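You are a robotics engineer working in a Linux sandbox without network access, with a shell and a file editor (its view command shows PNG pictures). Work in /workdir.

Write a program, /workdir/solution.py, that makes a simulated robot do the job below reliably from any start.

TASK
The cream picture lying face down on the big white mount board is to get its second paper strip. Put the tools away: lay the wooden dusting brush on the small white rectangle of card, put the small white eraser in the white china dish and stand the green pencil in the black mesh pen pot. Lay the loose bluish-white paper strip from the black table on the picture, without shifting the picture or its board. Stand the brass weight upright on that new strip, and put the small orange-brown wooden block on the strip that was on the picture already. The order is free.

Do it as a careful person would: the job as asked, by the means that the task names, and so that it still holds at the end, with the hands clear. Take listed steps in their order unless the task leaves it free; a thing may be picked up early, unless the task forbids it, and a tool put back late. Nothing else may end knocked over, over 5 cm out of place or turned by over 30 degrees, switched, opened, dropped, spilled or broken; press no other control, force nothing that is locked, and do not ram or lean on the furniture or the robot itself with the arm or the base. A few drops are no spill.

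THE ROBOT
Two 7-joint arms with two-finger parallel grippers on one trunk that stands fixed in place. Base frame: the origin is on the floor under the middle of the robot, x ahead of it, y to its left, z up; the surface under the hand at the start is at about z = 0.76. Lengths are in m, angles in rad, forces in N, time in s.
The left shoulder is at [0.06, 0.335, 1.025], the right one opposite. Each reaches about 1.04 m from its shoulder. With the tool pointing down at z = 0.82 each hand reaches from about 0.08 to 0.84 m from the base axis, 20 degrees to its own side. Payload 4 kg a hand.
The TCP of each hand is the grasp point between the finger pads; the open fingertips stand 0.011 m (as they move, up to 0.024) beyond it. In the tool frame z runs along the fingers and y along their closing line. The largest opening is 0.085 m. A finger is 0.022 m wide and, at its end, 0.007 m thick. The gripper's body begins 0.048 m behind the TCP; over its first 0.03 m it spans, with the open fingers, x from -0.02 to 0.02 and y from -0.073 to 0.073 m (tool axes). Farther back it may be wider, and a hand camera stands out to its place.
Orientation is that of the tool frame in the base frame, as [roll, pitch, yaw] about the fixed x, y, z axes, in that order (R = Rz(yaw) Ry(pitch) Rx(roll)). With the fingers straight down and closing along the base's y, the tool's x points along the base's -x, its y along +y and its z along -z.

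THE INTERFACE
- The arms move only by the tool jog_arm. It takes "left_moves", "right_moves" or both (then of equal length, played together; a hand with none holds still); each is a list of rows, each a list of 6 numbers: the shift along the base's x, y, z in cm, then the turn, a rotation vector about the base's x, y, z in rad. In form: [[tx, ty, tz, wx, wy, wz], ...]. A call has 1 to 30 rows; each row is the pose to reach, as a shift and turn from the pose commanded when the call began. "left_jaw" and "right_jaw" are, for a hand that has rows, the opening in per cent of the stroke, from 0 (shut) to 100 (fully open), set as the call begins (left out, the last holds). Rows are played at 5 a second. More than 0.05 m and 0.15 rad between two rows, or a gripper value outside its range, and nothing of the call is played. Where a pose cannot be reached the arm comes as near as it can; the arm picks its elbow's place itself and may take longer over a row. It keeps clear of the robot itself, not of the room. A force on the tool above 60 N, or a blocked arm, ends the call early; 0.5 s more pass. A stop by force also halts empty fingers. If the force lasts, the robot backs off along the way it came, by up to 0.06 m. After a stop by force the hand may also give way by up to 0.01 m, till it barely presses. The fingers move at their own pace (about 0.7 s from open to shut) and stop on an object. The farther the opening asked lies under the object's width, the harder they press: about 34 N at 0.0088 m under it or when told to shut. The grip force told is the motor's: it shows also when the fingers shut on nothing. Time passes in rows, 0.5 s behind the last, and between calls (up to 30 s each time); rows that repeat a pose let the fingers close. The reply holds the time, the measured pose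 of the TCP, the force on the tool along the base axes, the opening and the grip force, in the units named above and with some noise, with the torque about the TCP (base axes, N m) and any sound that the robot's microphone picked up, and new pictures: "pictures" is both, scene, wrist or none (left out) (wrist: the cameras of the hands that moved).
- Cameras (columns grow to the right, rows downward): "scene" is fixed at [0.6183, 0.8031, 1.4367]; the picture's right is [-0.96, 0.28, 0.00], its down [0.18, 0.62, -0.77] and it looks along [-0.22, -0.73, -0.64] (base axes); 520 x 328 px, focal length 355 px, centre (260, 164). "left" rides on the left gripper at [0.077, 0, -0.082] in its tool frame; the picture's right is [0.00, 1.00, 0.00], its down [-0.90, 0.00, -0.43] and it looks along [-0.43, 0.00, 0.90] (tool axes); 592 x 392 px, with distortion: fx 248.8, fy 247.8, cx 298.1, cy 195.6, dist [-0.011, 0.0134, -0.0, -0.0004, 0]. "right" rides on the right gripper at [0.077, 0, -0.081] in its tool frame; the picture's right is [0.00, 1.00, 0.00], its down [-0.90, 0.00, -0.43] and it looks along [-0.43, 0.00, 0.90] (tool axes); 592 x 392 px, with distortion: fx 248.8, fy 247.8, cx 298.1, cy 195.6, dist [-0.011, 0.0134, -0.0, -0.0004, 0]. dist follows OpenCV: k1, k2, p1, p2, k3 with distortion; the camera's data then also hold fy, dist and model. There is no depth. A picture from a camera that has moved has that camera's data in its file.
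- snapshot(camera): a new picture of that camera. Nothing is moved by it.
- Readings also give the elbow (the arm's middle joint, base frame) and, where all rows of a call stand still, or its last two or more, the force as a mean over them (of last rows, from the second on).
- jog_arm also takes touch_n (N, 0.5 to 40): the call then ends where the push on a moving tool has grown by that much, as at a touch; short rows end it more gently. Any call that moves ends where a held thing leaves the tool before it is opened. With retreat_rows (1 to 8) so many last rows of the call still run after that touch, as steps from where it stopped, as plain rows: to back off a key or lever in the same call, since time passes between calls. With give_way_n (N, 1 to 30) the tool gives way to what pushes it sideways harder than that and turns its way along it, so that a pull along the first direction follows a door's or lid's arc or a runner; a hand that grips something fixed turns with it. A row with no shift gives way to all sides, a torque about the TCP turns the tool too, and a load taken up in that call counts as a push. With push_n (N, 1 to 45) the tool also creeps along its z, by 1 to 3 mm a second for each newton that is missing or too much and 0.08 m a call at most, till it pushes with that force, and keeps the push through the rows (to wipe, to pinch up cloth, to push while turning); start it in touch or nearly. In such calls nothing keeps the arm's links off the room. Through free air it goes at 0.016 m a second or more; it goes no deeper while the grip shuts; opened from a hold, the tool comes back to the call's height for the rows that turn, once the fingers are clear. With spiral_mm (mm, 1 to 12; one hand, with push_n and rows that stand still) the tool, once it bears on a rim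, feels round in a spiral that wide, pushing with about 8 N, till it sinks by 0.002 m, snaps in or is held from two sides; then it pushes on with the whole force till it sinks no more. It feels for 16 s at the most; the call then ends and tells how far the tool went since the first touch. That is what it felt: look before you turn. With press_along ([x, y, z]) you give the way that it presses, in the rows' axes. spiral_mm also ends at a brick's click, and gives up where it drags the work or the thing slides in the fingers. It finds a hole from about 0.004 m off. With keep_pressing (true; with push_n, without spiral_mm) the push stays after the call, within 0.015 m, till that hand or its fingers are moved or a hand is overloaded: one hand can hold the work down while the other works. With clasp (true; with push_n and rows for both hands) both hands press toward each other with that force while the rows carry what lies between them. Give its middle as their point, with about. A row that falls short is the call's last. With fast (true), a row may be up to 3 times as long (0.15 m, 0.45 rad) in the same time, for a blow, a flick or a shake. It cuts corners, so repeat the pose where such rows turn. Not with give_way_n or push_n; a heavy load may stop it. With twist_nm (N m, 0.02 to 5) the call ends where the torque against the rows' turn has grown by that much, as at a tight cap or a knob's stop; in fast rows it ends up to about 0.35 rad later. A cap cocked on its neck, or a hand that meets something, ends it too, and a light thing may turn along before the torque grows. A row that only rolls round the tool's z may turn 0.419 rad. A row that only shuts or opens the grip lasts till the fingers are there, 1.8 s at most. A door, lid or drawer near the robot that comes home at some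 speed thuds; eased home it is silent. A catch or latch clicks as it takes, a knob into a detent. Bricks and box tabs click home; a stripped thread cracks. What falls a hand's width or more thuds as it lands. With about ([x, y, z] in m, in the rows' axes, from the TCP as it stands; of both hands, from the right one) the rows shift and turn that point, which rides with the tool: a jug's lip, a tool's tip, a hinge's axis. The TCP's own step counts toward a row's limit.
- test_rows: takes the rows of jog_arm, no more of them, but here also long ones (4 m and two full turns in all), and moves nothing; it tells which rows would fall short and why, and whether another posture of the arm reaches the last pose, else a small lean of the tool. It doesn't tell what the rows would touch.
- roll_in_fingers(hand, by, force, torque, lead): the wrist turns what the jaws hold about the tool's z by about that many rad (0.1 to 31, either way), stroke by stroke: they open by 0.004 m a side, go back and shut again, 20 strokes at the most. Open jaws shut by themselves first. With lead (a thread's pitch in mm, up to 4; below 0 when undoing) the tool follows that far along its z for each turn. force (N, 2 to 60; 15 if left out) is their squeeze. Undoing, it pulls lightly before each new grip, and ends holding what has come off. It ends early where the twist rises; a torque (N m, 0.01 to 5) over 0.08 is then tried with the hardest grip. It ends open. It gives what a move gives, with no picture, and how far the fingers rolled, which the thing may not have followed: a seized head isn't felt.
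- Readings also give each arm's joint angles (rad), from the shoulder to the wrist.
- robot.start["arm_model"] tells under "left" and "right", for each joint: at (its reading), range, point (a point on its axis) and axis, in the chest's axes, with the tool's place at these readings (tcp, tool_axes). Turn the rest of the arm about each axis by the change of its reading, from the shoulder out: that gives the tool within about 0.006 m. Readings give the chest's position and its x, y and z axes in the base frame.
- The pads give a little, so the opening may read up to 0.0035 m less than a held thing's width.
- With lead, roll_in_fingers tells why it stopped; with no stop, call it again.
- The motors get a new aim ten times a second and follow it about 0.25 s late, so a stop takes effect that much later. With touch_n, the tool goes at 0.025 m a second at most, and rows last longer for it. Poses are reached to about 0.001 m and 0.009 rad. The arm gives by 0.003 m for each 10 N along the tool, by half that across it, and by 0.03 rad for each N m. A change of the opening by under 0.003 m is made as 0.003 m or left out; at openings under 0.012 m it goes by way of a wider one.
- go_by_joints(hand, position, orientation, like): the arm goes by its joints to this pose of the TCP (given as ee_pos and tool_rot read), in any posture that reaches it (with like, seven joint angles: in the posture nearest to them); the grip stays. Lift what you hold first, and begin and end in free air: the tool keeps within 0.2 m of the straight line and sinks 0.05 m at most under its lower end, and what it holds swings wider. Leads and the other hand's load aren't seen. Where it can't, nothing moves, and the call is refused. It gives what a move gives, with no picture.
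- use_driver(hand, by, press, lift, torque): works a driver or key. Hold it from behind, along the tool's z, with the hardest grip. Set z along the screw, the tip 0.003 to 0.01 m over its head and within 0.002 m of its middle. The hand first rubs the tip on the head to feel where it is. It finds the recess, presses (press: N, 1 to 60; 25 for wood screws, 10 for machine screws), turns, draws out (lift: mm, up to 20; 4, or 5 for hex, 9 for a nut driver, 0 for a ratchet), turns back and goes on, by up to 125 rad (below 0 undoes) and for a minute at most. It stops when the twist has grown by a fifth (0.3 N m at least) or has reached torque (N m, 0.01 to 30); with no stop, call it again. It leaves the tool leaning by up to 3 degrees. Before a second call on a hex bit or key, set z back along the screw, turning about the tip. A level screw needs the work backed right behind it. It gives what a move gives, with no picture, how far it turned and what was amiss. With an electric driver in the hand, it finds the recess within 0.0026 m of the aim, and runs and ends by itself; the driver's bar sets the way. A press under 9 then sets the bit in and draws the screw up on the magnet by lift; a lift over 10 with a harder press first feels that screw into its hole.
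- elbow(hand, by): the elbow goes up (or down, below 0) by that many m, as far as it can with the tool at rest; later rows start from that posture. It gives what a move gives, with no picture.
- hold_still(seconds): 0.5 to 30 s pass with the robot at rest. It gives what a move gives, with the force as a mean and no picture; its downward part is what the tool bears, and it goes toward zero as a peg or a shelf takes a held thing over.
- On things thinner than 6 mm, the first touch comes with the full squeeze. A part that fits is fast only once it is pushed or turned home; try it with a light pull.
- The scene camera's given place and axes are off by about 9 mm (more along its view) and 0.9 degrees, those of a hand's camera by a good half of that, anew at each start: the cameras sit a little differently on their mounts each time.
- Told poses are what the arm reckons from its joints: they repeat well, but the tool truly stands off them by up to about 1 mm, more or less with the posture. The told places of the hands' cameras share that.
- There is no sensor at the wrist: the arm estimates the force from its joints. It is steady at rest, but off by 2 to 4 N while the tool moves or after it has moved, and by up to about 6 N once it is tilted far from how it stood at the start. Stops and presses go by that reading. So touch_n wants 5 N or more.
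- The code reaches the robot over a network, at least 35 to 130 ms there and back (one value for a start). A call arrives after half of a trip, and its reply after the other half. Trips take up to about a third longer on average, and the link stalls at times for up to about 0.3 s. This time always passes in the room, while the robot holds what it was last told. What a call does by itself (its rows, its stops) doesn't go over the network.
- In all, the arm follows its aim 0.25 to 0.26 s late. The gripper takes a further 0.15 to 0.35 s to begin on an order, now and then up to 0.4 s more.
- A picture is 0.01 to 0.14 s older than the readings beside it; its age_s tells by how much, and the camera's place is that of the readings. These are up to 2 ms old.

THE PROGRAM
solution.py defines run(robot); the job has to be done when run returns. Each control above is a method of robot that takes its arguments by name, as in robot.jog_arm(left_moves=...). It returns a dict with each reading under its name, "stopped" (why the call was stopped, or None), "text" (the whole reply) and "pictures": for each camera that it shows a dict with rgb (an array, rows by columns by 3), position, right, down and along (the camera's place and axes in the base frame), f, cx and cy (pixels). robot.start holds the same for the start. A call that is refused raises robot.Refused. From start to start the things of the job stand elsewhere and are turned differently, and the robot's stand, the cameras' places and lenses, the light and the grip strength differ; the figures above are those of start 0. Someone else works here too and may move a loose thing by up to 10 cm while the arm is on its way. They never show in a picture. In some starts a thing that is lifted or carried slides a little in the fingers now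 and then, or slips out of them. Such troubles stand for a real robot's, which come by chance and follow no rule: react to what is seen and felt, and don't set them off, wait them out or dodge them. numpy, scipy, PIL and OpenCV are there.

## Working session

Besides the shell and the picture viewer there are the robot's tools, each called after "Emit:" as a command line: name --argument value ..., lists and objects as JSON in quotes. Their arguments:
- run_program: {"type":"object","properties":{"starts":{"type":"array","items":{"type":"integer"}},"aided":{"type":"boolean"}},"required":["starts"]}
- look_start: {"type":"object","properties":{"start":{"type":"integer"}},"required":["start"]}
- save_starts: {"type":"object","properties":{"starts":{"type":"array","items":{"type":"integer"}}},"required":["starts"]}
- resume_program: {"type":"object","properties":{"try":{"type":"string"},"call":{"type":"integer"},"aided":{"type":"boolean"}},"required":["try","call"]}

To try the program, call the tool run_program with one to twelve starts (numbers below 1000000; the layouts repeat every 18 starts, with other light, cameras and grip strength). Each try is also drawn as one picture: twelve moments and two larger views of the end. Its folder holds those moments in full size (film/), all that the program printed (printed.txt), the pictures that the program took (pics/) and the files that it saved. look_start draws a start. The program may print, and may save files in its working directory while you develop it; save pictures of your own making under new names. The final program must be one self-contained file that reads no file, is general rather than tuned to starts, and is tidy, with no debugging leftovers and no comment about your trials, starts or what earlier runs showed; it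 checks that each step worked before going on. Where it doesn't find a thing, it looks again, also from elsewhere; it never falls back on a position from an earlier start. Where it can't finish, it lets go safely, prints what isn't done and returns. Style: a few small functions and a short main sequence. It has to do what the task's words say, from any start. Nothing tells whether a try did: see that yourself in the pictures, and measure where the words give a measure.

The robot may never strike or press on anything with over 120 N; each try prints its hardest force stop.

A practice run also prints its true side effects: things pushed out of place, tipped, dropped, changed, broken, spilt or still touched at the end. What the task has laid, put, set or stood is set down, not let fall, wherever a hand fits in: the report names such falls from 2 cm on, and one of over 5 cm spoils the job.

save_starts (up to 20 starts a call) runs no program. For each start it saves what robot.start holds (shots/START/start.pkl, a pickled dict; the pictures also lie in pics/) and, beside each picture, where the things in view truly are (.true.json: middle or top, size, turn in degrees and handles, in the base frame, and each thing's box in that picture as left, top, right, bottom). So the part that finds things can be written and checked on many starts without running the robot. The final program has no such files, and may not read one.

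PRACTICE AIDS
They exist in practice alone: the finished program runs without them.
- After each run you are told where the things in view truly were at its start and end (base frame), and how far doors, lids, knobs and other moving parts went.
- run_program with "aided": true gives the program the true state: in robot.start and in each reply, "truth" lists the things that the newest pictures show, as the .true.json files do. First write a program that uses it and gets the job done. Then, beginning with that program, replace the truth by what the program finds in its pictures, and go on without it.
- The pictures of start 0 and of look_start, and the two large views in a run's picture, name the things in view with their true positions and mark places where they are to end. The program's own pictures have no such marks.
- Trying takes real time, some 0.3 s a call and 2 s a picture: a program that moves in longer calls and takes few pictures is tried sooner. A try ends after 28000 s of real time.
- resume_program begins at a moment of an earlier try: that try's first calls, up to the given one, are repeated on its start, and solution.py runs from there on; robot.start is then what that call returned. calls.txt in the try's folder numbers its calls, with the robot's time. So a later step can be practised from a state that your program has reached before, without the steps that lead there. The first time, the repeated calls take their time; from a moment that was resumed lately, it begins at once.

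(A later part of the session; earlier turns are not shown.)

View /tmp/ends.png

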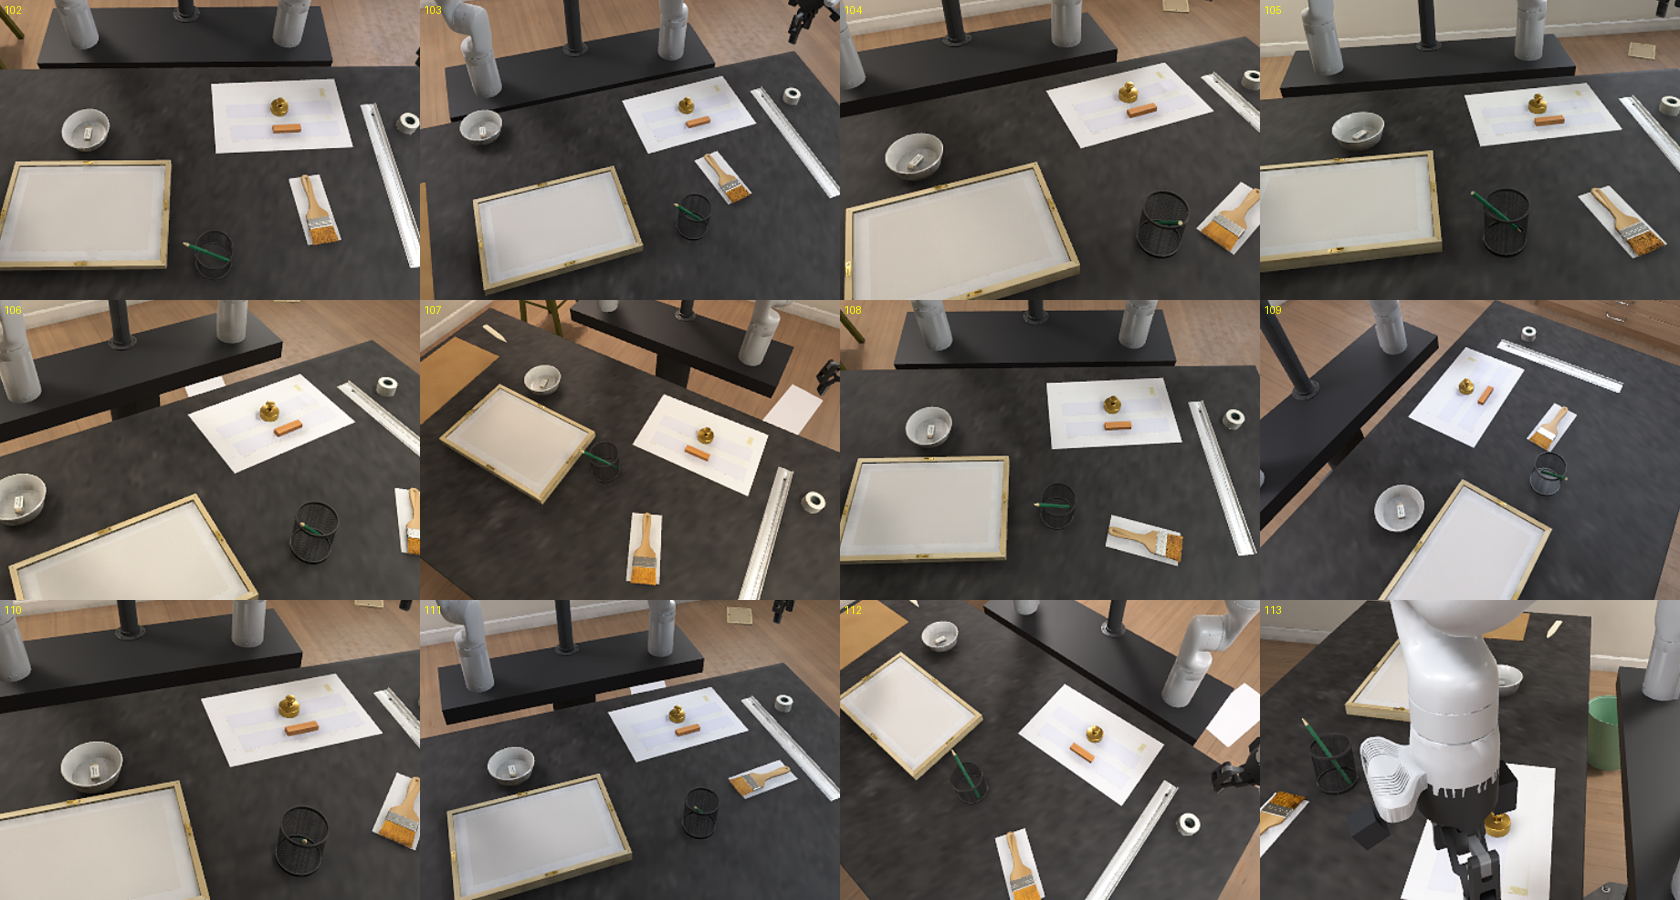

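Emit:
run_program --starts '[114,115,116,117,118,119,120,121,122,123,124,125]'

```text
start 114: the program ran to its end; ended at 304 s after 150 calls; force stops 0; side effects: none; picture: runs/052_start114/film.png
truly, at the start (base frame, m): flat dusting brush middle [0.308, 0.22, 0.765], turned 0.0 degrees; mount board offcut middle [0.754, 0.301, 0.761], turned -124.0 degrees; eraser middle [0.326, 0.086, 0.767], turned -142.0 degrees; white china dish middle [0.397, -0.459, 0.781], turned -175.0 degrees; green pencil middle [0.581, 0.281, 0.764], turned -79.0 degrees; pen pot middle [0.731, 0.031, 0.809], turned -120.0 degrees; paper strip middle [0.33, -0.23, 0.76], its own corners [[0.302, -0.082, 0.76], [0.312, -0.379, 0.76], [0.358, -0.378, 0.761], [0.348, -0.081, 0.761]], 100% lying open; watercolour picture middle [0.375, 0.171, 0.761], its own corners [[0.287, 0.309, 0.762], [0.298, 0.026, 0.762], [0.462, 0.032, 0.762], [0.451, 0.315, 0.762]], 100% lying open; brass paper weight middle [0.439, -0.179, 0.782], turned 59.0 degrees; pine offcut middle [0.568, 0.079, 0.767], turned 172.0 degrees; picture's paper strip middle [0.432, 0.181, 0.762], its own corners [[0.403, 0.328, 0.763], [0.415, 0.031, 0.763], [0.461, 0.033, 0.762], [0.449, 0.33, 0.762]], 100% lying open; near turn button middle [0.541, -0.333, 0.792], turned to 0.0 degrees (shut 0.0, open 90.0); white mount board middle [0.376, 0.168, 0.761], turned -88.0 degrees; left turn button middle [0.653, -0.131, 0.792], turned to 0.0 degrees (shut 0.0, open 90.0); aluminium ruler middle [0.572, 0.433, 0.764], turned -88.0 degrees; third length of tape middle [0.414, 0.492, 0.775], its own corners [[0.399, 0.501, 0.761], [0.43, 0.49, 0.761], [0.431, 0.491, 0.79], [0.4, 0.5, 0.79]], 18%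 lying open
truly, at the end (base frame, m): flat dusting brush middle [0.756, 0.302, 0.766], turned -34.0 degrees; mount board offcut middle [0.754, 0.301, 0.761], turned -124.0 degrees; eraser middle [0.396, -0.458, 0.771], turned 165.0 degrees; white china dish middle [0.397, -0.459, 0.781], turned -175.0 degrees; green pencil middle [0.735, 0.018, 0.833], turned 105.0 degrees; pen pot middle [0.731, 0.031, 0.809], turned -120.0 degrees; paper strip middle [0.361, 0.176, 0.761], its own corners [[0.332, 0.324, 0.763], [0.343, 0.027, 0.762], [0.39, 0.029, 0.763], [0.378, 0.325, 0.763]], 100% lying open; watercolour picture middle [0.375, 0.171, 0.761], its own corners [[0.287, 0.309, 0.762], [0.298, 0.026, 0.762], [0.462, 0.032, 0.762], [0.451, 0.315, 0.762]], 100% lying open; brass paper weight middle [0.362, 0.177, 0.783], turned 95.0 degrees; pine offcut middle [0.433, 0.179, 0.768], turned 92.0 degrees; picture's paper strip middle [0.432, 0.181, 0.762], its own corners [[0.403, 0.328, 0.763], [0.415, 0.031, 0.763], [0.461, 0.033, 0.762], [0.449, 0.33, 0.762]], 100% lying open; opened tape roll middle [0.421, 0.514, 0.775], turned -90.0 degrees; second length of tape middle [0.442, 0.504, 0.775], its own corners [[0.431, 0.49, 0.761], [0.445, 0.523, 0.761], [0.445, 0.519, 0.79], [0.432, 0.491, 0.79]], 19% lying open; bone folder middle [0.325, -0.75, 0.763], turned 78.0 degrees; aluminium ruler middle [0.572, 0.433, 0.764], turned -88.0 degrees; near turn button middle [0.541, -0.333, 0.792], turned to 0.0 degrees (shut 0.0, open 90.0)
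truly, parts that move: near turn button turns from 0 (shut) to 90 (open) degrees: 0 at the start, 0 to 0 on the way, 0 at the end; left turn button turns from 0 (shut) to 90 (open) degrees: 0 at the start, 0 to 0 on the way, 0 at the end; right turn button turns from 0 (shut) to 90 (open) degrees: 0 at the start, 0 to 0 on the way, 0 at the end; far turn button turns from 0 (shut) to 90 (open) degrees: 0 at the start, 0 to 0 on the way, 0 at the end
All done.

start 115: the program ran to its end; ended at 277 s after 147 calls; force stops 0; side effects: none; picture: runs/052_start115/film.png
truly, at the start (base frame, m): flat dusting brush middle [0.358, 0.37, 0.765], turned 0.0 degrees; mount board offcut middle [0.684, 0.457, 0.761], turned 120.0 degrees; eraser middle [0.415, 0.25, 0.767], turned 48.0 degrees; white china dish middle [0.496, -0.165, 0.781], turned 9.0 degrees; green pencil middle [0.704, 0.281, 0.764], turned -5.0 degrees; pen pot middle [0.82, 0.165, 0.809], turned 106.0 degrees; paper strip middle [0.38, -0.08, 0.76], its own corners [[0.352, 0.068, 0.76], [0.362, -0.229, 0.76], [0.408, -0.228, 0.761], [0.398, 0.069, 0.761]], 100% lying open; watercolour picture middle [0.425, 0.321, 0.761], its own corners [[0.337, 0.459, 0.762], [0.348, 0.176, 0.762], [0.512, 0.182, 0.762], [0.501, 0.465, 0.762]], 100% lying open; brass paper weight middle [0.489, 0.025, 0.782], turned -74.0 degrees; pine offcut middle [0.599, 0.095, 0.767], turned -53.0 degrees; picture's paper strip middle [0.482, 0.331, 0.762], its own corners [[0.453, 0.478, 0.763], [0.465, 0.181, 0.763], [0.511, 0.183, 0.762], [0.499, 0.48, 0.762]], 100% lying open; white mount board middle [0.426, 0.318, 0.761], turned -88.0 degrees; third length of tape middle [0.464, 0.642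, 0.775], its own corners [[0.449, 0.651, 0.761], [0.48, 0.64, 0.761], [0.481, 0.641, 0.79], [0.45, 0.65, 0.79]], 18% lying open; second length of tape middle [0.492, 0.654, 0.775], its own corners [[0.481, 0.64, 0.761], [0.495, 0.673, 0.761], [0.495, 0.669, 0.79], [0.482, 0.641, 0.79]], 19% lying open; aluminium ruler middle [0.622, 0.583, 0.764], turned -88.0 degrees; near turn button middle [0.591, -0.183, 0.792], turned to 0.0 degrees (shut 0.0, open 90.0)
truly, at the end (base frame, m): flat dusting brush middle [0.685, 0.457, 0.766], turned 30.0 degrees; mount board offcut middle [0.684, 0.457, 0.761], turned 120.0 degrees; eraser middle [0.5, -0.17, 0.771], turned -45.0 degrees; white china dish middle [0.496, -0.165, 0.781], turned 9.0 degrees; green pencil middle [0.824, 0.152, 0.833], turned 109.0 degrees; pen pot middle [0.82, 0.165, 0.809], turned 106.0 degrees; paper strip middle [0.41, 0.323, 0.761], its own corners [[0.381, 0.47, 0.762], [0.393, 0.173, 0.763], [0.439, 0.175, 0.763], [0.428, 0.472, 0.763]], 100% lying open; watercolour picture middle [0.425, 0.321, 0.761], its own corners [[0.337, 0.459, 0.762], [0.348, 0.176, 0.762], [0.512, 0.182, 0.762], [0.501, 0.465, 0.762]], 100% lying open; brass paper weight middle [0.412, 0.323, 0.783], turned -56.0 degrees; pine offcut middle [0.482, 0.329, 0.768], turned -88.0 degrees; picture's paper strip middle [0.482, 0.331, 0.762], its own corners [[0.453, 0.478, 0.763], [0.465, 0.181, 0.763], [0.511, 0.183, 0.762], [0.499, 0.48, 0.762]], 100% lying open; bone folder middle [0.375, -0.6, 0.763], turned 78.0 degrees; opened tape roll middle [0.471, 0.664, 0.775], turned -90.0 degrees; aluminium ruler middle [0.622, 0.583, 0.764], turned -88.0 degrees; brown backing board middle [0.65, -0.605, 0.761], turned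 1.0 degrees; white mount board middle [0.426, 0.318, 0.761], turned -88.0 degrees
truly, parts that move: near turn button turns from 0 (shut) to 90 (open) degrees: 0 at the start, 0 to 0 on the way, 0 at the end; left turn button turns from 0 (shut) to 90 (open) degrees: 0 at the start, 0 to 0 on the way, 0 at the end; far turn button turns from 0 (shut) to 90 (open) degrees: 0 at the start, 0 to 0 on the way, 0 at the end
All done.

start 116: the program ran to its end; ended at 294 s after 157 calls; force stops 0; side effects: none; picture: runs/052_start116/film.png
truly, at the start (base frame, m): flat dusting brush middle [0.408, 0.27, 0.765], turned 0.0 degrees; mount board offcut middle [0.873, 0.267, 0.761], turned -174.0 degrees; eraser middle [0.453, 0.168, 0.767], turned 5.0 degrees; white china dish middle [0.534, -0.204, 0.781], turned -85.0 degrees; green pencil middle [0.78, 0.384, 0.764], turned -176.0 degrees; pen pot middle [0.844, 0.068, 0.809], turned -56.0 degrees; paper strip middle [0.43, -0.18, 0.76], its own corners [[0.402, -0.032, 0.76], [0.412, -0.329, 0.76], [0.458, -0.328, 0.761], [0.448, -0.031, 0.761]], 100% lying open; watercolour picture middle [0.475, 0.22, 0.761], its own corners [[0.387, 0.359, 0.762], [0.398, 0.076, 0.762], [0.562, 0.082, 0.762], [0.551, 0.365, 0.762]], 100% lying open; brass paper weight middle [0.638, 0.085, 0.782], turned 79.0 degrees; pine offcut middle [0.637, 0.199, 0.767], turned -37.0 degrees; picture's paper strip middle [0.532, 0.23, 0.762], its own corners [[0.503, 0.378, 0.763], [0.515, 0.081, 0.763], [0.562, 0.083, 0.762], [0.549, 0.38, 0.762]], 100% lying open; white mount board middle [0.476, 0.218, 0.761], turned -88.0 degrees
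truly, at the end (base frame, m): flat dusting brush middle [0.874, 0.266, 0.766], turned -84.0 degrees; mount board offcut middle [0.873, 0.267, 0.761], turned -174.0 degrees; eraser middle [0.539, -0.203, 0.771], turned 15.0 degrees; white china dish middle [0.534, -0.204, 0.781], turned -85.0 degrees; green pencil middle [0.843, 0.051, 0.836], turned -82.0 degrees; pen pot middle [0.844, 0.068, 0.809], turned -56.0 degrees; paper strip middle [0.462, 0.223, 0.761], its own corners [[0.433, 0.371, 0.762], [0.445, 0.074, 0.763], [0.492, 0.076, 0.763], [0.479, 0.373, 0.763]], 100% lying open; watercolour picture middle [0.475, 0.22, 0.761], its own corners [[0.387, 0.359, 0.762], [0.398, 0.076, 0.762], [0.562, 0.082, 0.762], [0.551, 0.365, 0.762]], 100% lying open; brass paper weight middle [0.463, 0.224, 0.783], turned 75.0 degrees; pine offcut middle [0.531, 0.228, 0.768], turned -88.0 degrees; picture's paper strip middle [0.532, 0.23, 0.762], its own corners [[0.503, 0.378, 0.763], [0.515, 0.081, 0.763], [0.561, 0.083, 0.762], [0.549, 0.38, 0.762]], 100% lying open; opened tape roll middle [0.521, 0.564, 0.775], turned -90.0 degrees; bone folder middle [0.425, -0.7, 0.763], turned 78.0 degrees; aluminium ruler middle [0.672, 0.483, 0.764], turned -88.0 degrees; brown backing board middle [0.7, -0.705, 0.761], turned 1.0 degrees; near turn button middle [0.64, -0.283, 0.792], turned to 0.0 degrees (shut 0.0, open 90.0)
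truly, parts that move: near turn button turns from 0 (shut) to 90 (open) degrees: 0 at the start, 0 to 0 on the way, 0 at the end; left turn button turns from 0 (shut) to 90 (open) degrees: 0 at the start, 0 to 0 on the way, 0 at the end; far turn button turns from 0 (shut) to 90 (open) degrees: 0 at the start, 0 to 0 on the way, 0 at the end
Setback: the weight is not where it was.
Still to do: stand the weight on the second strip.
All done.

start 117: the program ran to its end; ended at 316 s after 163 calls; force stops 0; side effects: none; picture: runs/052_start117/film.png
truly, at the start (base frame, m): flat dusting brush middle [0.308, 0.27, 0.765], turned 0.0 degrees; mount board offcut middle [0.764, 0.229, 0.761], turned 61.0 degrees; eraser middle [0.348, 0.174, 0.767], turned 56.0 degrees; white china dish middle [0.363, -0.47, 0.781], turned 96.0 degrees; green pencil middle [0.634, 0.39, 0.764], turned -5.0 degrees; pen pot middle [0.723, 0.018, 0.809], turned 134.0 degrees; paper strip middle [0.33, -0.18, 0.76], its own corners [[0.302, -0.032, 0.76], [0.312, -0.329, 0.76], [0.358, -0.328, 0.761], [0.348, -0.031, 0.761]], 100% lying open; watercolour picture middle [0.375, 0.22, 0.761], its own corners [[0.287, 0.359, 0.762], [0.298, 0.076, 0.762], [0.462, 0.082, 0.762], [0.451, 0.365, 0.762]], 100% lying open; brass paper weight middle [0.609, 0.096, 0.782], turned 39.0 degrees; pine offcut middle [0.4, -0.02, 0.767], turned -94.0 degrees; picture's paper strip middle [0.432, 0.23, 0.762], its own corners [[0.403, 0.378, 0.763], [0.415, 0.081, 0.763], [0.462, 0.083, 0.762], [0.449, 0.38, 0.762]], 100% lying open; white mount board middle [0.376, 0.218, 0.761], turned -88.0 degrees; third length of tape middle [0.414, 0.542, 0.775], its own corners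 [[0.4, 0.551, 0.761], [0.43, 0.54, 0.761], [0.431, 0.541, 0.79], [0.4, 0.55, 0.79]], 18% lying open; near turn button middle [0.54, -0.283, 0.792], turned to 0.0 degrees (shut 0.0, open 90.0)
truly, at the end (base frame, m): flat dusting brush middle [0.764, 0.229, 0.766], turned -28.0 degrees; mount board offcut middle [0.764, 0.229, 0.761], turned 61.0 degrees; eraser middle [0.367, -0.474, 0.771], turned -30.0 degrees; white china dish middle [0.363, -0.47, 0.781], turned 96.0 degrees; green pencil middle [0.727, 0.002, 0.836], turned -74.0 degrees; pen pot middle [0.723, 0.018, 0.809], turned 134.0 degrees; paper strip middle [0.36, 0.221, 0.761], its own corners [[0.33, 0.368, 0.762], [0.344, 0.072, 0.763], [0.391, 0.074, 0.763], [0.376, 0.37, 0.763]], 100% lying open; watercolour picture middle [0.375, 0.22, 0.761], its own corners [[0.287, 0.359, 0.762], [0.298, 0.076, 0.762], [0.462, 0.082, 0.762], [0.451, 0.365, 0.762]], 100% lying open; brass paper weight middle [0.36, 0.223, 0.783], turned 12.0 degrees; pine offcut middle [0.431, 0.229, 0.768], turned -88.0 degrees; picture's paper strip middle [0.432, 0.23, 0.762], its own corners [[0.403, 0.378, 0.763], [0.415, 0.081, 0.763], [0.461, 0.083, 0.762], [0.449, 0.38, 0.762]], 100% lying open; opened tape roll middle [0.421, 0.564, 0.775], turned -90.0 degrees; second length of tape middle [0.442, 0.554, 0.775], its own corners [[0.431, 0.54, 0.761], [0.445, 0.573, 0.761], [0.446, 0.569, 0.79], [0.432, 0.541, 0.79]], 19% lying open; bone folder middle [0.325, -0.7, 0.763], turned 78.0 degrees; aluminium ruler middle [0.572, 0.483, 0.764], turned -88.0 degrees; brown backing board middle [0.6, -0.705, 0.761], turned 1.0 degrees
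truly, parts that move: near turn button turns from 0 (shut) to 90 (open) degrees: 0 at the start, 0 to 0 on the way, 0 at the end; right turn button turns from 0 (shut) to 90 (open) degrees: 0 at the start, 0 to 0 on the way, 0 at the end; left turn button turns from 0 (shut) to 90 (open) degrees: 0 at the start, 0 to 0 on the way, 0 at the end; far turn button turns from 0 (shut) to 90 (open) degrees: 0 at the start, 0 to 0 on the way, 0 at the end
Setback: the brush did not get to the card.
Still to do: lay the brush on the card.
All done.

start 118: the program ran to its end; ended at 340 s after 168 calls; force stops 0; side effects: none; picture: runs/052_start118/film.png
truly, at the start (base frame, m): flat dusting brush middle [0.308, 0.42, 0.765], turned 0.0 degrees; mount board offcut middle [0.784, 0.44, 0.761], turned -21.0 degrees; eraser middle [0.358, 0.32, 0.767], turned -100.0 degrees; white china dish middle [0.445, -0.148, 0.781], turned 74.0 degrees; green pencil middle [0.601, 0.539, 0.764], turned 173.0 degrees; pen pot middle [0.73, 0.243, 0.809], turned 100.0 degrees; paper strip middle [0.33, -0.03, 0.76], its own corners [[0.302, 0.118, 0.76], [0.312, -0.179, 0.76], [0.358, -0.178, 0.761], [0.348, 0.119, 0.761]], 100% lying open; watercolour picture middle [0.375, 0.37, 0.761], its own corners [[0.287, 0.509, 0.762], [0.298, 0.226, 0.762], [0.462, 0.232, 0.762], [0.451, 0.515, 0.762]], 100% lying open; brass paper weight middle [0.416, 0.041, 0.782], turned -161.0 degrees; pine offcut middle [0.565, 0.315, 0.767], turned 80.0 degrees; picture's paper strip middle [0.432, 0.38, 0.762], its own corners [[0.403, 0.528, 0.763], [0.415, 0.231, 0.763], [0.462, 0.233, 0.762], [0.449, 0.53, 0.762]], 100% lying open; near turn button middle [0.541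, -0.133, 0.792], turned to 0.0 degrees (shut 0.0, open 90.0); white mount board middle [0.376, 0.368, 0.761], turned -88.0 degrees; left turn button middle [0.653, 0.069, 0.792], turned to 0.0 degrees (shut 0.0, open 90.0)
truly, at the end (base frame, m): flat dusting brush middle [0.785, 0.44, 0.766], turned -110.0 degrees; mount board offcut middle [0.784, 0.44, 0.761], turned -21.0 degrees; eraser middle [0.444, -0.147, 0.771], turned 135.0 degrees; white china dish middle [0.445, -0.148, 0.781], turned 74.0 degrees; green pencil middle [0.743, 0.239, 0.833], turned 168.0 degrees; pen pot middle [0.73, 0.243, 0.809], turned 100.0 degrees; paper strip middle [0.361, 0.369, 0.761], its own corners [[0.329, 0.516, 0.762], [0.345, 0.22, 0.763], [0.392, 0.222, 0.763], [0.376, 0.519, 0.763]], 100% lying open; watercolour picture middle [0.375, 0.37, 0.761], its own corners [[0.287, 0.509, 0.762], [0.298, 0.226, 0.762], [0.462, 0.232, 0.762], [0.451, 0.515, 0.762]], 100% lying open; brass paper weight middle [0.361, 0.37, 0.783], turned -107.0 degrees; pine offcut middle [0.43, 0.379, 0.768], turned -88.0 degrees; picture's paper strip middle [0.432, 0.38, 0.762], its own corners [[0.403, 0.528, 0.763], [0.415, 0.231, 0.763], [0.462, 0.233, 0.762], [0.449, 0.53, 0.762]], 100% lying open; bone folder middle [0.325, -0.55, 0.763], turned 78.0 degrees; second length of tape middle [0.442, 0.704, 0.775], its own corners [[0.431, 0.69, 0.761], [0.445, 0.723, 0.761], [0.446, 0.719, 0.79], [0.432, 0.691, 0.79]], 19% lying open; opened tape roll middle [0.421, 0.714, 0.775], turned -90.0 degrees; aluminium ruler middle [0.572, 0.633, 0.764], turned -88.0 degrees; brown backing board middle [0.6, -0.555, 0.761], turned 1.0 degrees
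truly, parts that move: near turn button turns from 0 (shut) to 90 (open) degrees: 0 at the start, 0 to 0 on the way, 0 at the end; left turn button turns from 0 (shut) to 90 (open) degrees: 0 at the start, 0 to 0 on the way, 0 at the end; right turn button turns from 0 (shut) to 90 (open) degrees: 0 at the start, 0 to 0 on the way, 0 at the end; far turn button turns from 0 (shut) to 90 (open) degrees: 0 at the start, 0 to 0 on the way, 0 at the end
Setback: the weight did not get to the second strip.
Still to do: stand the weight on the second strip.
All done.

start 119: the program ran to its end; ended at 287 s after 148 calls; force stops 0; side effects: none; picture: runs/052_start119/film.png
truly, at the start (base frame, m): flat dusting brush middle [0.408, 0.22, 0.765], turned 0.0 degrees; mount board offcut middle [0.874, 0.273, 0.761], turned -30.0 degrees; eraser middle [0.462, 0.141, 0.767], turned -106.0 degrees; white china dish middle [0.54, -0.24, 0.781], turned 104.0 degrees; green pencil middle [0.688, 0.231, 0.764], turned 1.0 degrees; pen pot middle [0.813, 0.035, 0.809], turned 114.0 degrees; paper strip middle [0.43, -0.23, 0.76], its own corners [[0.402, -0.082, 0.76], [0.412, -0.379, 0.76], [0.458, -0.378, 0.761], [0.448, -0.081, 0.761]], 100% lying open; watercolour picture middle [0.475, 0.17, 0.761], its own corners [[0.387, 0.309, 0.762], [0.398, 0.026, 0.762], [0.562, 0.032, 0.762], [0.551, 0.315, 0.762]], 100% lying open; brass paper weight middle [0.684, 0.127, 0.782], turned 33.0 degrees; pine offcut middle [0.665, -0.003, 0.767], turned -140.0 degrees; picture's paper strip middle [0.532, 0.18, 0.762], its own corners [[0.503, 0.328, 0.763], [0.515, 0.031, 0.763], [0.561, 0.033, 0.762], [0.549, 0.33, 0.762]], 100% lying open; white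 mount board middle [0.476, 0.168, 0.761], turned -88.0 degrees; third length of tape middle [0.514, 0.492, 0.775], its own corners [[0.5, 0.501, 0.761], [0.53, 0.49, 0.761], [0.531, 0.491, 0.79], [0.5, 0.5, 0.79]], 18% lying open
truly, at the end (base frame, m): flat dusting brush middle [0.875, 0.271, 0.766], turned 60.0 degrees; mount board offcut middle [0.874, 0.273, 0.761], turned -30.0 degrees; eraser middle [0.54, -0.24, 0.771], turned -180.0 degrees; white china dish middle [0.54, -0.24, 0.781], turned 104.0 degrees; green pencil middle [0.821, 0.023, 0.833], turned 111.0 degrees; pen pot middle [0.813, 0.035, 0.809], turned 114.0 degrees; paper strip middle [0.462, 0.169, 0.761], its own corners [[0.432, 0.316, 0.762], [0.446, 0.02, 0.763], [0.492, 0.022, 0.763], [0.478, 0.318, 0.763]], 100% lying open; watercolour picture middle [0.475, 0.17, 0.761], its own corners [[0.387, 0.309, 0.762], [0.398, 0.026, 0.762], [0.562, 0.032, 0.762], [0.551, 0.315, 0.762]], 100% lying open; brass paper weight middle [0.463, 0.171, 0.783], turned 5.0 degrees; pine offcut middle [0.532, 0.181, 0.768], turned -88.0 degrees; picture's paper strip middle [0.532, 0.18, 0.762], its own corners [[0.503, 0.328, 0.763], [0.515, 0.031, 0.763], [0.561, 0.033, 0.762], [0.549, 0.33, 0.762]], 100% lying open; opened tape roll middle [0.521, 0.514, 0.775], turned -90.0 degrees; third length of tape middle [0.514, 0.492, 0.775], its own corners [[0.5, 0.501, 0.761], [0.53, 0.49, 0.761], [0.531, 0.491, 0.79], [0.5, 0.5, 0.79]], 18% lying open; second length of tape middle [0.542, 0.504, 0.775], its own corners [[0.531, 0.49, 0.761], [0.545, 0.523, 0.761], [0.546, 0.519, 0.79], [0.532, 0.491, 0.79]], 19% lying open; bone folder middle [0.425, -0.75, 0.763], turned 78.0 degrees; aluminium ruler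 middle [0.672, 0.433, 0.764], turned -88.0 degrees
truly, parts that move: near turn button turns from 0 (shut) to 90 (open) degrees: 0 at the start, 0 to 0 on the way, 0 at the end; left turn button turns from 0 (shut) to 90 (open) degrees: 0 at the start, 0 to 0 on the way, 0 at the end; far turn button turns from 0 (shut) to 90 (open) degrees: 0 at the start, 0 to 0 on the way, 0 at the end
All done.

start 120: the program ran to its end; ended at 288 s after 148 calls; force stops 0; side effects: none; picture: runs/052_start120/film.png
truly, at the start (base frame, m): flat dusting brush middle [0.308, 0.32, 0.765], turned 0.0 degrees; mount board offcut middle [0.655, 0.326, 0.761], turned 99.0 degrees; eraser middle [0.345, 0.238, 0.767], turned -109.0 degrees; white china dish middle [0.443, -0.252, 0.781], turned 3.0 degrees; green pencil middle [0.688, 0.452, 0.764], turned -159.0 degrees; pen pot middle [0.78, 0.081, 0.809], turned 88.0 degrees; paper strip middle [0.33, -0.13, 0.76], its own corners [[0.302, 0.018, 0.76], [0.312, -0.279, 0.76], [0.358, -0.278, 0.761], [0.348, 0.019, 0.761]], 100% lying open; watercolour picture middle [0.375, 0.27, 0.761], its own corners [[0.287, 0.409, 0.762], [0.298, 0.126, 0.762], [0.462, 0.132, 0.762], [0.451, 0.415, 0.762]], 100% lying open; brass paper weight middle [0.412, 0.046, 0.782], turned -167.0 degrees; pine offcut middle [0.616, 0.186, 0.767], turned 87.0 degrees; picture's paper strip middle [0.432, 0.28, 0.762], its own corners [[0.403, 0.428, 0.763], [0.415, 0.131, 0.763], [0.462, 0.133, 0.762], [0.449, 0.43, 0.762]], 100% lying open; near turn button middle [0.541, -0.233, 0.792], turned to 0.0 degrees (shut 0.0, open 90.0); third length of tape middle [0.414, 0.592, 0.775], its own corners [[0.4, 0.601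, 0.761], [0.43, 0.59, 0.761], [0.431, 0.591, 0.79], [0.4, 0.6, 0.79]], 18% lying open; second length of tape middle [0.442, 0.604, 0.775], its own corners [[0.431, 0.59, 0.761], [0.445, 0.623, 0.761], [0.446, 0.619, 0.79], [0.432, 0.591, 0.79]], 19% lying open; left turn button middle [0.653, -0.031, 0.792], turned to 0.0 degrees (shut 0.0, open 90.0); aluminium ruler middle [0.572, 0.533, 0.764], turned -88.0 degrees
truly, at the end (base frame, m): flat dusting brush middle [0.656, 0.326, 0.766], turned 9.0 degrees; mount board offcut middle [0.655, 0.326, 0.761], turned 99.0 degrees; eraser middle [0.439, -0.252, 0.771], turned 180.0 degrees; white china dish middle [0.443, -0.252, 0.781], turned 3.0 degrees; green pencil middle [0.781, 0.065, 0.836], turned -89.0 degrees; pen pot middle [0.78, 0.081, 0.809], turned 88.0 degrees; paper strip middle [0.364, 0.274, 0.761], its own corners [[0.332, 0.421, 0.763], [0.349, 0.125, 0.762], [0.395, 0.127, 0.763], [0.378, 0.424, 0.763]], 100% lying open; watercolour picture middle [0.375, 0.27, 0.761], its own corners [[0.288, 0.409, 0.762], [0.298, 0.126, 0.762], [0.462, 0.132, 0.762], [0.452, 0.415, 0.762]], 100% lying open; brass paper weight middle [0.364, 0.275, 0.783], turned -117.0 degrees; pine offcut middle [0.431, 0.279, 0.768], turned 92.0 degrees; picture's paper strip middle [0.432, 0.28, 0.762], its own corners [[0.403, 0.428, 0.763], [0.415, 0.131, 0.763], [0.461, 0.133, 0.762], [0.449, 0.43, 0.762]], 100% lying open; opened tape roll middle [0.421, 0.614, 0.775], turned -90.0 degrees; second length of tape middle [0.442, 0.604, 0.775], its own corners [[0.431, 0.59, 0.761], [0.445, 0.623, 0.761], [0.446, 0.619, 0.79], [0.432, 0.591, 0.79]], 19% lying open; bone folder middle [0.325, -0.65, 0.763], turned 78.0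 degrees; aluminium ruler middle [0.572, 0.533, 0.764], turned -88.0 degrees; brown backing board middle [0.6, -0.655, 0.761], turned 1.0 degrees
truly, parts that move: near turn button turns from 0 (shut) to 90 (open) degrees: 0 at the start, 0 to 0 on the way, 0 at the end; left turn button turns from 0 (shut) to 90 (open) degrees: 0 at the start, 0 to 0 on the way, 0 at the end; right turn button turns from 0 (shut) to 90 (open) degrees: 0 at the start, 0 to 0 on the way, 0 at the end; far turn button turns from 0 (shut) to 90 (open) degrees: 0 at the start, 0 to 0 on the way, 0 at the end
All done.

start 121: the program ran to its end; ended at 331 s after 179 calls; force stops 0; side effects: none; picture: runs/052_start121/film.png
truly, at the start (base frame, m): flat dusting brush middle [0.308, 0.32, 0.765], turned 0.0 degrees; mount board offcut middle [0.642, 0.267, 0.761], turned 100.0 degrees; eraser middle [0.37, 0.195, 0.767], turned 98.0 degrees; white china dish middle [0.278, -0.365, 0.781], turned 5.0 degrees; green pencil middle [0.768, 0.415, 0.764], turned -147.0 degrees; pen pot middle [0.768, 0.121, 0.809], turned -60.0 degrees; paper strip middle [0.33, -0.13, 0.76], its own corners [[0.302, 0.018, 0.76], [0.312, -0.279, 0.76], [0.358, -0.278, 0.761], [0.348, 0.019, 0.761]], 100% lying open; watercolour picture middle [0.375, 0.27, 0.761], its own corners [[0.287, 0.409, 0.762], [0.298, 0.126, 0.762], [0.462, 0.132, 0.762], [0.451, 0.415, 0.762]], 100% lying open; brass paper weight middle [0.476, -0.042, 0.782], turned 104.0 degrees; pine offcut middle [0.501, 0.028, 0.767], turned 1.0 degrees; picture's paper strip middle [0.432, 0.28, 0.762], its own corners [[0.403, 0.428, 0.763], [0.415, 0.131, 0.763], [0.462, 0.133, 0.762], [0.449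, 0.43, 0.762]], 100% lying open; near turn button middle [0.541, -0.233, 0.792], turned to 0.0 degrees (shut 0.0, open 90.0); white mount board middle [0.376, 0.268, 0.761], turned -88.0 degrees; left turn button middle [0.653, -0.031, 0.792], turned to 0.0 degrees (shut 0.0, open 90.0); filler sheet middle [0.665, -0.221, 0.785], its own corners [[0.57, -0.066, 0.785], [0.57, -0.376, 0.785], [0.76, -0.376, 0.785], [0.76, -0.066, 0.785]], 100% lying open; white window mat middle [0.665, -0.221, 0.784], turned -90.0 degrees
truly, at the end (base frame, m): flat dusting brush middle [0.642, 0.267, 0.766], turned 10.0 degrees; mount board offcut middle [0.642, 0.267, 0.761], turned 100.0 degrees; eraser middle [0.284, -0.363, 0.771], turned 0.0 degrees; white china dish middle [0.278, -0.365, 0.781], turned 5.0 degrees; green pencil middle [0.767, 0.105, 0.835], turned -92.0 degrees; pen pot middle [0.768, 0.121, 0.809], turned -60.0 degrees; paper strip middle [0.36, 0.269, 0.762], its own corners [[0.329, 0.415, 0.762], [0.344, 0.119, 0.763], [0.391, 0.122, 0.763], [0.376, 0.417, 0.762]], 100% lying open; watercolour picture middle [0.375, 0.27, 0.761], its own corners [[0.287, 0.409, 0.762], [0.298, 0.126, 0.762], [0.462, 0.132, 0.762], [0.451, 0.415, 0.762]], 100% lying open; brass paper weight middle [0.36, 0.269, 0.783], turned 122.0 degrees; pine offcut middle [0.433, 0.283, 0.768], turned 92.0 degrees; picture's paper strip middle [0.432, 0.28, 0.762], its own corners [[0.403, 0.428, 0.763], [0.415, 0.131, 0.763], [0.461, 0.133, 0.762], [0.449, 0.43, 0.762]], 100% lying open; opened tape roll middle [0.421, 0.614, 0.775], turned -90.0 degrees; second length of tape middle [0.442, 0.604, 0.775], its own corners [[0.431, 0.59, 0.761], [0.445, 0.623, 0.761], [0.446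, 0.619, 0.79], [0.432, 0.591, 0.79]], 19% lying open; bone folder middle [0.325, -0.65, 0.763], turned 78.0 degrees; aluminium ruler middle [0.572, 0.533, 0.764], turned -88.0 degrees; brown backing board middle [0.6, -0.655, 0.761], turned 1.0 degrees
truly, parts that move: near turn button turns from 0 (shut) to 90 (open) degrees: 0 at the start, 0 to 0 on the way, 0 at the end; left turn button turns from 0 (shut) to 90 (open) degrees: 0 at the start, 0 to 0 on the way, 0 at the end; right turn button turns from 0 (shut) to 90 (open) degrees: 0 at the start, 0 to 0 on the way, 0 at the end; far turn button turns from 0 (shut) to 90 (open) degrees: 0 at the start, 0 to 0 on the way, 0 at the end
All done.

start 122: the program ran to its end; ended at 286 s after 147 calls; force stops 0; side effects: none; picture: runs/052_start122/film.png
truly, at the start (base frame, m): flat dusting brush middle [0.358, 0.42, 0.765], turned 0.0 degrees; mount board offcut middle [0.828, 0.417, 0.761], turned -155.0 degrees; eraser middle [0.387, 0.277, 0.767], turned -68.0 degrees; white china dish middle [0.481, -0.173, 0.781], turned -91.0 degrees; green pencil middle [0.598, 0.495, 0.764], turned -112.0 degrees; pen pot middle [0.827, 0.241, 0.809], turned -170.0 degrees; paper strip middle [0.38, -0.03, 0.76], its own corners [[0.352, 0.118, 0.76], [0.362, -0.179, 0.76], [0.408, -0.178, 0.761], [0.398, 0.119, 0.761]], 100% lying open; watercolour picture middle [0.425, 0.37, 0.761], its own corners [[0.337, 0.509, 0.762], [0.348, 0.226, 0.762], [0.512, 0.232, 0.762], [0.501, 0.515, 0.762]], 100% lying open; brass paper weight middle [0.521, 0.111, 0.782], turned 84.0 degrees; pine offcut middle [0.667, 0.333, 0.767], turned 103.0 degrees; picture's paper strip middle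 [0.482, 0.38, 0.762], its own corners [[0.453, 0.528, 0.763], [0.465, 0.231, 0.763], [0.512, 0.233, 0.762], [0.499, 0.53, 0.762]], 100% lying open; white mount board middle [0.426, 0.368, 0.761], turned -88.0 degrees; near turn button middle [0.591, -0.133, 0.792], turned to 0.0 degrees (shut 0.0, open 90.0); third length of tape middle [0.464, 0.692, 0.775], its own corners [[0.45, 0.701, 0.761], [0.481, 0.69, 0.761], [0.481, 0.691, 0.79], [0.45, 0.7, 0.79]], 18% lying open; fourth length of tape middle [0.449, 0.718, 0.775], its own corners [[0.456, 0.734, 0.761], [0.449, 0.702, 0.761], [0.45, 0.701, 0.79], [0.457, 0.734, 0.79]], 19% lying open; second length of tape middle [0.492, 0.704, 0.775], its own corners [[0.481, 0.69, 0.761], [0.495, 0.723, 0.761], [0.496, 0.719, 0.79], [0.482, 0.691, 0.79]], 19% lying open
truly, at the end (base frame, m): flat dusting brush middle [0.828, 0.415, 0.766], turned -64.0 degrees; mount board offcut middle [0.828, 0.417, 0.761], turned -155.0 degrees; eraser middle [0.485, -0.176, 0.771], turned -45.0 degrees; white china dish middle [0.481, -0.173, 0.781], turned -91.0 degrees; green pencil middle [0.839, 0.235, 0.833], turned 160.0 degrees; pen pot middle [0.827, 0.241, 0.809], turned -170.0 degrees; paper strip middle [0.41, 0.375, 0.761], its own corners [[0.38, 0.522, 0.763], [0.394, 0.226, 0.762], [0.441, 0.228, 0.763], [0.427, 0.524, 0.763]], 100% lying open; watercolour picture middle [0.425, 0.37, 0.761], its own corners [[0.337, 0.509, 0.762], [0.348, 0.226, 0.762], [0.512, 0.232, 0.762], [0.501, 0.515, 0.762]], 100% lying open; brass paper weight middle [0.41, 0.376, 0.783], turned 116.0 degrees; pine offcut middle [0.482, 0.381, 0.768], turned -88.0 degrees; picture's paper strip middle [0.482, 0.38, 0.762], its own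 corners [[0.453, 0.528, 0.763], [0.465, 0.231, 0.763], [0.512, 0.233, 0.762], [0.499, 0.53, 0.762]], 100% lying open; bone folder middle [0.375, -0.55, 0.763], turned 78.0 degrees; opened tape roll middle [0.471, 0.714, 0.775], turned -90.0 degrees; second length of tape middle [0.492, 0.704, 0.775], its own corners [[0.481, 0.69, 0.761], [0.495, 0.723, 0.761], [0.496, 0.719, 0.79], [0.482, 0.691, 0.79]], 19% lying open; white mount board middle [0.426, 0.368, 0.761], turned -88.0 degrees; aluminium ruler middle [0.622, 0.633, 0.764], turned -88.0 degrees
truly, parts that move: near turn button turns from 0 (shut) to 90 (open) degrees: 0 at the start, 0 to 0 on the way, 0 at the end; right turn button turns from 0 (shut) to 90 (open) degrees: 0 at the start, 0 to 0 on the way, 0 at the end; left turn button turns from 0 (shut) to 90 (open) degrees: 0 at the start, 0 to 0 on the way, 0 at the end; far turn button turns from 0 (shut) to 90 (open) degrees: 0 at the start, 0 to 0 on the way, 0 at the end
All done.

start 123: the program ran to its end; ended at 288 s after 146 calls; force stops 0; side effects: none; picture: runs/052_start123/film.png
truly, at the start (base frame, m): flat dusting brush middle [0.358, 0.32, 0.765], turned 0.0 degrees; mount board offcut middle [0.816, 0.329, 0.761], turned -74.0 degrees; eraser middle [0.425, 0.256, 0.767], turned 179.0 degrees; white china dish middle [0.48, -0.198, 0.781], turned 172.0 degrees; green pencil middle [0.728, 0.45, 0.764], turned 5.0 degrees; pen pot middle [0.835, 0.094, 0.809], turned 150.0 degrees; paper strip middle [0.38, -0.13, 0.76], its own corners [[0.352, 0.018, 0.76], [0.362, -0.279, 0.76], [0.408, -0.278, 0.761], [0.398, 0.019, 0.761]], 100% lying open; watercolour picture middle [0.425, 0.27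, 0.761], its own corners [[0.337, 0.409, 0.762], [0.348, 0.126, 0.762], [0.512, 0.132, 0.762], [0.501, 0.415, 0.762]], 100% lying open; brass paper weight middle [0.586, 0.063, 0.782], turned 124.0 degrees; pine offcut middle [0.745, 0.176, 0.767], turned 75.0 degrees; picture's paper strip middle [0.482, 0.28, 0.762], its own corners [[0.453, 0.428, 0.763], [0.465, 0.131, 0.763], [0.512, 0.133, 0.762], [0.499, 0.43, 0.762]], 100% lying open; white mount board middle [0.426, 0.268, 0.761], turned -88.0 degrees; third length of tape middle [0.464, 0.592, 0.775], its own corners [[0.45, 0.601, 0.761], [0.48, 0.59, 0.761], [0.481, 0.591, 0.79], [0.45, 0.6, 0.79]], 18% lying open; second length of tape middle [0.492, 0.604, 0.775], its own corners [[0.481, 0.59, 0.761], [0.495, 0.623, 0.761], [0.496, 0.619, 0.79], [0.482, 0.591, 0.79]], 19% lying open; aluminium ruler middle [0.622, 0.533, 0.764], turned -88.0 degrees; opened tape roll middle [0.471, 0.614, 0.775], turned -90.0 degrees
truly, at the end (base frame, m): flat dusting brush middle [0.817, 0.329, 0.766], turned 16.0 degrees; mount board offcut middle [0.816, 0.329, 0.761], turned -74.0 degrees; eraser middle [0.479, -0.196, 0.771], turned 135.0 degrees; white china dish middle [0.48, -0.198, 0.781], turned 172.0 degrees; green pencil middle [0.838, 0.081, 0.833], turned 102.0 degrees; pen pot middle [0.835, 0.094, 0.809], turned 150.0 degrees; paper strip middle [0.411, 0.272, 0.761], its own corners [[0.379, 0.419, 0.762], [0.396, 0.123, 0.763], [0.443, 0.125, 0.763], [0.426, 0.422, 0.763]], 100% lying open; watercolour picture middle [0.425, 0.27, 0.761], its own corners [[0.337, 0.409, 0.762], [0.348, 0.126, 0.762], [0.512, 0.132, 0.762], [0.501, 0.415, 0.762]], 100% lying open; brass paper weight middle [0.413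, 0.273, 0.783], turned -173.0 degrees; pine offcut middle [0.483, 0.28, 0.768], turned 93.0 degrees; picture's paper strip middle [0.482, 0.28, 0.762], its own corners [[0.453, 0.428, 0.763], [0.465, 0.131, 0.763], [0.512, 0.133, 0.762], [0.499, 0.43, 0.762]], 100% lying open; opened tape roll middle [0.471, 0.614, 0.775], turned -90.0 degrees; second length of tape middle [0.492, 0.604, 0.775], its own corners [[0.481, 0.59, 0.761], [0.495, 0.623, 0.761], [0.496, 0.619, 0.79], [0.482, 0.591, 0.79]], 19% lying open; first length of tape middle [0.477, 0.633, 0.776], its own corners [[0.495, 0.623, 0.761], [0.456, 0.634, 0.764], [0.455, 0.634, 0.79], [0.495, 0.619, 0.79]], 18% lying open; bone folder middle [0.375, -0.65, 0.763], turned 78.0 degrees; aluminium ruler middle [0.622, 0.533, 0.764], turned -88.0 degrees
truly, parts that move: left turn button turns from 0 (shut) to 90 (open) degrees: 0 at the start, 0 to 0 on the way, 0 at the end; near turn button turns from 0 (shut) to 90 (open) degrees: 0 at the start, 0 to 0 on the way, 0 at the end; far turn button turns from 0 (shut) to 90 (open) degrees: 0 at the start, 0 to 0 on the way, 0 at the end
All done.

start 124: the program ran to its end; ended at 284 s after 147 calls; force stops 0; side effects: none; picture: runs/052_start124/film.png
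truly, at the start (base frame, m): flat dusting brush middle [0.408, 0.27, 0.765], turned 0.0 degrees; mount board offcut middle [0.892, 0.322, 0.761], turned 52.0 degrees; eraser middle [0.432, 0.107, 0.767], turned -3.0 degrees; white china dish middle [0.478, -0.421, 0.781], turned 134.0 degrees; green pencil middle [0.806, 0.2, 0.764], turned -166.0 degrees; pen pot middle [0.841, 0.081, 0.809], turned 53.0 degrees; paper strip middle [0.43, -0.18, 0.76], its own corners [[0.402, -0.032, 0.76], [0.412, -0.329, 0.76], [0.458, -0.328, 0.761], [0.448, -0.031, 0.761]], 100% lying open; watercolour picture middle [0.475, 0.221, 0.761], its own corners [[0.387, 0.359, 0.762], [0.398, 0.076, 0.763], [0.562, 0.082, 0.762], [0.551, 0.365, 0.762]], 100% lying open; brass paper weight middle [0.737, 0.113, 0.782], turned -69.0 degrees; pine offcut middle [0.674, 0.311, 0.767], turned -129.0 degrees; picture's paper strip middle [0.532, 0.231, 0.762], its own corners [[0.503, 0.378, 0.763], [0.515, 0.081, 0.763], [0.561, 0.083, 0.762], [0.549, 0.38, 0.762]], 100% lying open; white mount board middle [0.476, 0.218, 0.761], turned -88.0 degrees; near turn button middle [0.641, -0.283, 0.792], turned to 0.0 degrees (shut 0.0, open 90.0); third length of tape middle [0.514, 0.542, 0.775], its own corners [[0.499, 0.551, 0.761], [0.53, 0.54, 0.761], [0.531, 0.541, 0.79], [0.5, 0.55, 0.79]], 18% lying open; left turn button middle [0.753, -0.081, 0.792], turned to 0.0 degrees (shut 0.0, open 90.0); fourth length of tape middle [0.499, 0.568, 0.775], its own corners [[0.506, 0.584, 0.761], [0.499, 0.552, 0.761], [0.5, 0.551, 0.79], [0.507, 0.584, 0.79]], 19% lying open
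truly, at the end (base frame, m): flat dusting brush middle [0.891, 0.324, 0.766], turned -37.0 degrees; mount board offcut middle [0.892, 0.322, 0.761], turned 52.0 degrees; eraser middle [0.483, -0.422, 0.771], turned -15.0 degrees; white china dish middle [0.478, -0.421, 0.781], turned 134.0 degrees; green pencil middle [0.848, 0.066, 0.836], turned -74.0 degrees; pen pot middle [0.841, 0.081, 0.809], turned 53.0 degrees; paper strip middle [0.458, 0.219, 0.761], its own corners [[0.429, 0.366, 0.762], [0.441, 0.07, 0.763], [0.487, 0.071, 0.763], [0.476, 0.368, 0.763]], 100% lying open; watercolour picture middle [0.474, 0.22, 0.761], its own corners [[0.387, 0.358, 0.762], [0.398, 0.075, 0.762], [0.562, 0.082, 0.762], [0.551, 0.364, 0.762]], 100% lying open; brass paper weight middle [0.459, 0.221, 0.783], turned -51.0 degrees; pine offcut middle [0.532, 0.232, 0.768], turned 92.0 degrees; picture's paper strip middle [0.532, 0.23, 0.762], its own corners [[0.502, 0.377, 0.763], [0.515, 0.08, 0.763], [0.561, 0.082, 0.762], [0.549, 0.379, 0.762]], 100% lying open; opened tape roll middle [0.521, 0.564, 0.775], turned -90.0 degrees; second length of tape middle [0.542, 0.554, 0.775], its own corners [[0.531, 0.54, 0.761], [0.545, 0.573, 0.761], [0.545, 0.569, 0.79], [0.532, 0.541, 0.79]], 19% lying open; bone folder middle [0.425, -0.7, 0.763], turned 78.0 degrees; aluminium ruler middle [0.672, 0.483, 0.764], turned -88.0 degrees; brown backing board middle [0.7, -0.705, 0.761], turned 1.0 degrees
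truly, parts that move: near turn button turns from 0 (shut) to 90 (open) degrees: 0 at the start, 0 to 0 on the way, 0 at the end; left turn button turns from 0 (shut) to 90 (open) degrees: 0 at the start, 0 to 0 on the way, 0 at the end; far turn button turns from 0 (shut) to 90 (open) degrees: 0 at the start, 0 to 0 on the way, 0 at the end
All done.

start 125: the program ran to its end; ended at 312 s after 164 calls; force stops 0; side effects: none; picture: runs/052_start125/film.png
truly, at the start (base frame, m): flat dusting brush middle [0.458, 0.37, 0.765], turned 0.0 degrees; mount board offcut middle [0.901, 0.322, 0.761], turned 115.0 degrees; eraser middle [0.484, 0.299, 0.767], turned -143.0 degrees; white china dish middle [0.594, -0.251, 0.781], turned -165.0 degrees; green pencil middle [0.687, 0.413, 0.764], turned 78.0 degrees; pen pot middle [0.769, 0.118, 0.809], turned 60.0 degrees; paper strip middle [0.48, -0.08, 0.76], its own corners [[0.452, 0.068, 0.76], [0.462, -0.229, 0.76], [0.508, -0.228, 0.761], [0.498, 0.069, 0.761]], 100% lying open; watercolour picture middle [0.525, 0.32, 0.761], its own corners [[0.437, 0.459, 0.762], [0.448, 0.176, 0.762], [0.612, 0.182, 0.762], [0.601, 0.465, 0.762]], 100% lying open; brass paper weight middle [0.638, -0.014, 0.782], turned 7.0 degrees; pine offcut middle [0.554, 0.08, 0.767], turned 132.0 degrees; picture's paper strip middle [0.582, 0.33, 0.762], its own corners [[0.553, 0.478, 0.763], [0.565, 0.181, 0.763], [0.612, 0.183, 0.762], [0.599, 0.48, 0.762]], 100% lying open; white mount board middle [0.526, 0.318, 0.761], turned -88.0 degrees; third length of tape middle [0.564, 0.642, 0.775], its own corners [[0.55, 0.651, 0.761], [0.58, 0.64, 0.761], [0.581, 0.641, 0.79], [0.55, 0.65, 0.79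]], 18% lying open; fourth length of tape middle [0.549, 0.668, 0.775], its own corners [[0.556, 0.684, 0.761], [0.549, 0.652, 0.761], [0.55, 0.651, 0.79], [0.557, 0.684, 0.79]], 19% lying open; near turn button middle [0.691, -0.183, 0.792], turned to 0.0 degrees (shut 0.0, open 90.0); opened tape roll middle [0.571, 0.664, 0.775], turned -90.0 degrees
truly, at the end (base frame, m): flat dusting brush middle [0.9, 0.322, 0.766], turned 24.0 degrees; mount board offcut middle [0.901, 0.322, 0.761], turned 115.0 degrees; eraser middle [0.592, -0.253, 0.771], turned -165.0 degrees; white china dish middle [0.594, -0.251, 0.781], turned -165.0 degrees; green pencil middle [0.779, 0.105, 0.836], turned -49.0 degrees; pen pot middle [0.769, 0.118, 0.809], turned 60.0 degrees; paper strip middle [0.511, 0.32, 0.761], its own corners [[0.48, 0.468, 0.762], [0.495, 0.171, 0.763], [0.542, 0.173, 0.763], [0.527, 0.47, 0.763]], 100% lying open; watercolour picture middle [0.525, 0.32, 0.761], its own corners [[0.437, 0.459, 0.762], [0.448, 0.176, 0.762], [0.612, 0.182, 0.762], [0.601, 0.465, 0.762]], 100% lying open; brass paper weight middle [0.512, 0.322, 0.783], turned 11.0 degrees; pine offcut middle [0.582, 0.328, 0.768], turned 92.0 degrees; picture's paper strip middle [0.582, 0.33, 0.762], its own corners [[0.553, 0.478, 0.763], [0.565, 0.181, 0.763], [0.612, 0.183, 0.762], [0.599, 0.48, 0.762]], 100% lying open; bone folder middle [0.475, -0.6, 0.763], turned 78.0 degrees; opened tape roll middle [0.571, 0.664, 0.775], turned -90.0 degrees; second length of tape middle [0.592, 0.654, 0.775], its own corners [[0.581, 0.64, 0.761], [0.595, 0.673, 0.761], [0.596, 0.669, 0.79], [0.582, 0.641, 0.79]], 19% lying open; white mount board middle [0.526, 0.318, 0.761], turned -88.0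 degrees; aluminium ruler middle [0.722, 0.583, 0.764], turned -88.0 degrees
truly, parts that move: near turn button turns from 0 (shut) to 90 (open) degrees: 0 at the start, 0 to 0 on the way, 0 at the end; left turn button turns from 0 (shut) to 90 (open) degrees: 0 at the start, 0 to 0 on the way, 0 at the end
Setback: the brush did not get to the card.
Still to do: lay the brush on the card.
All done.
```

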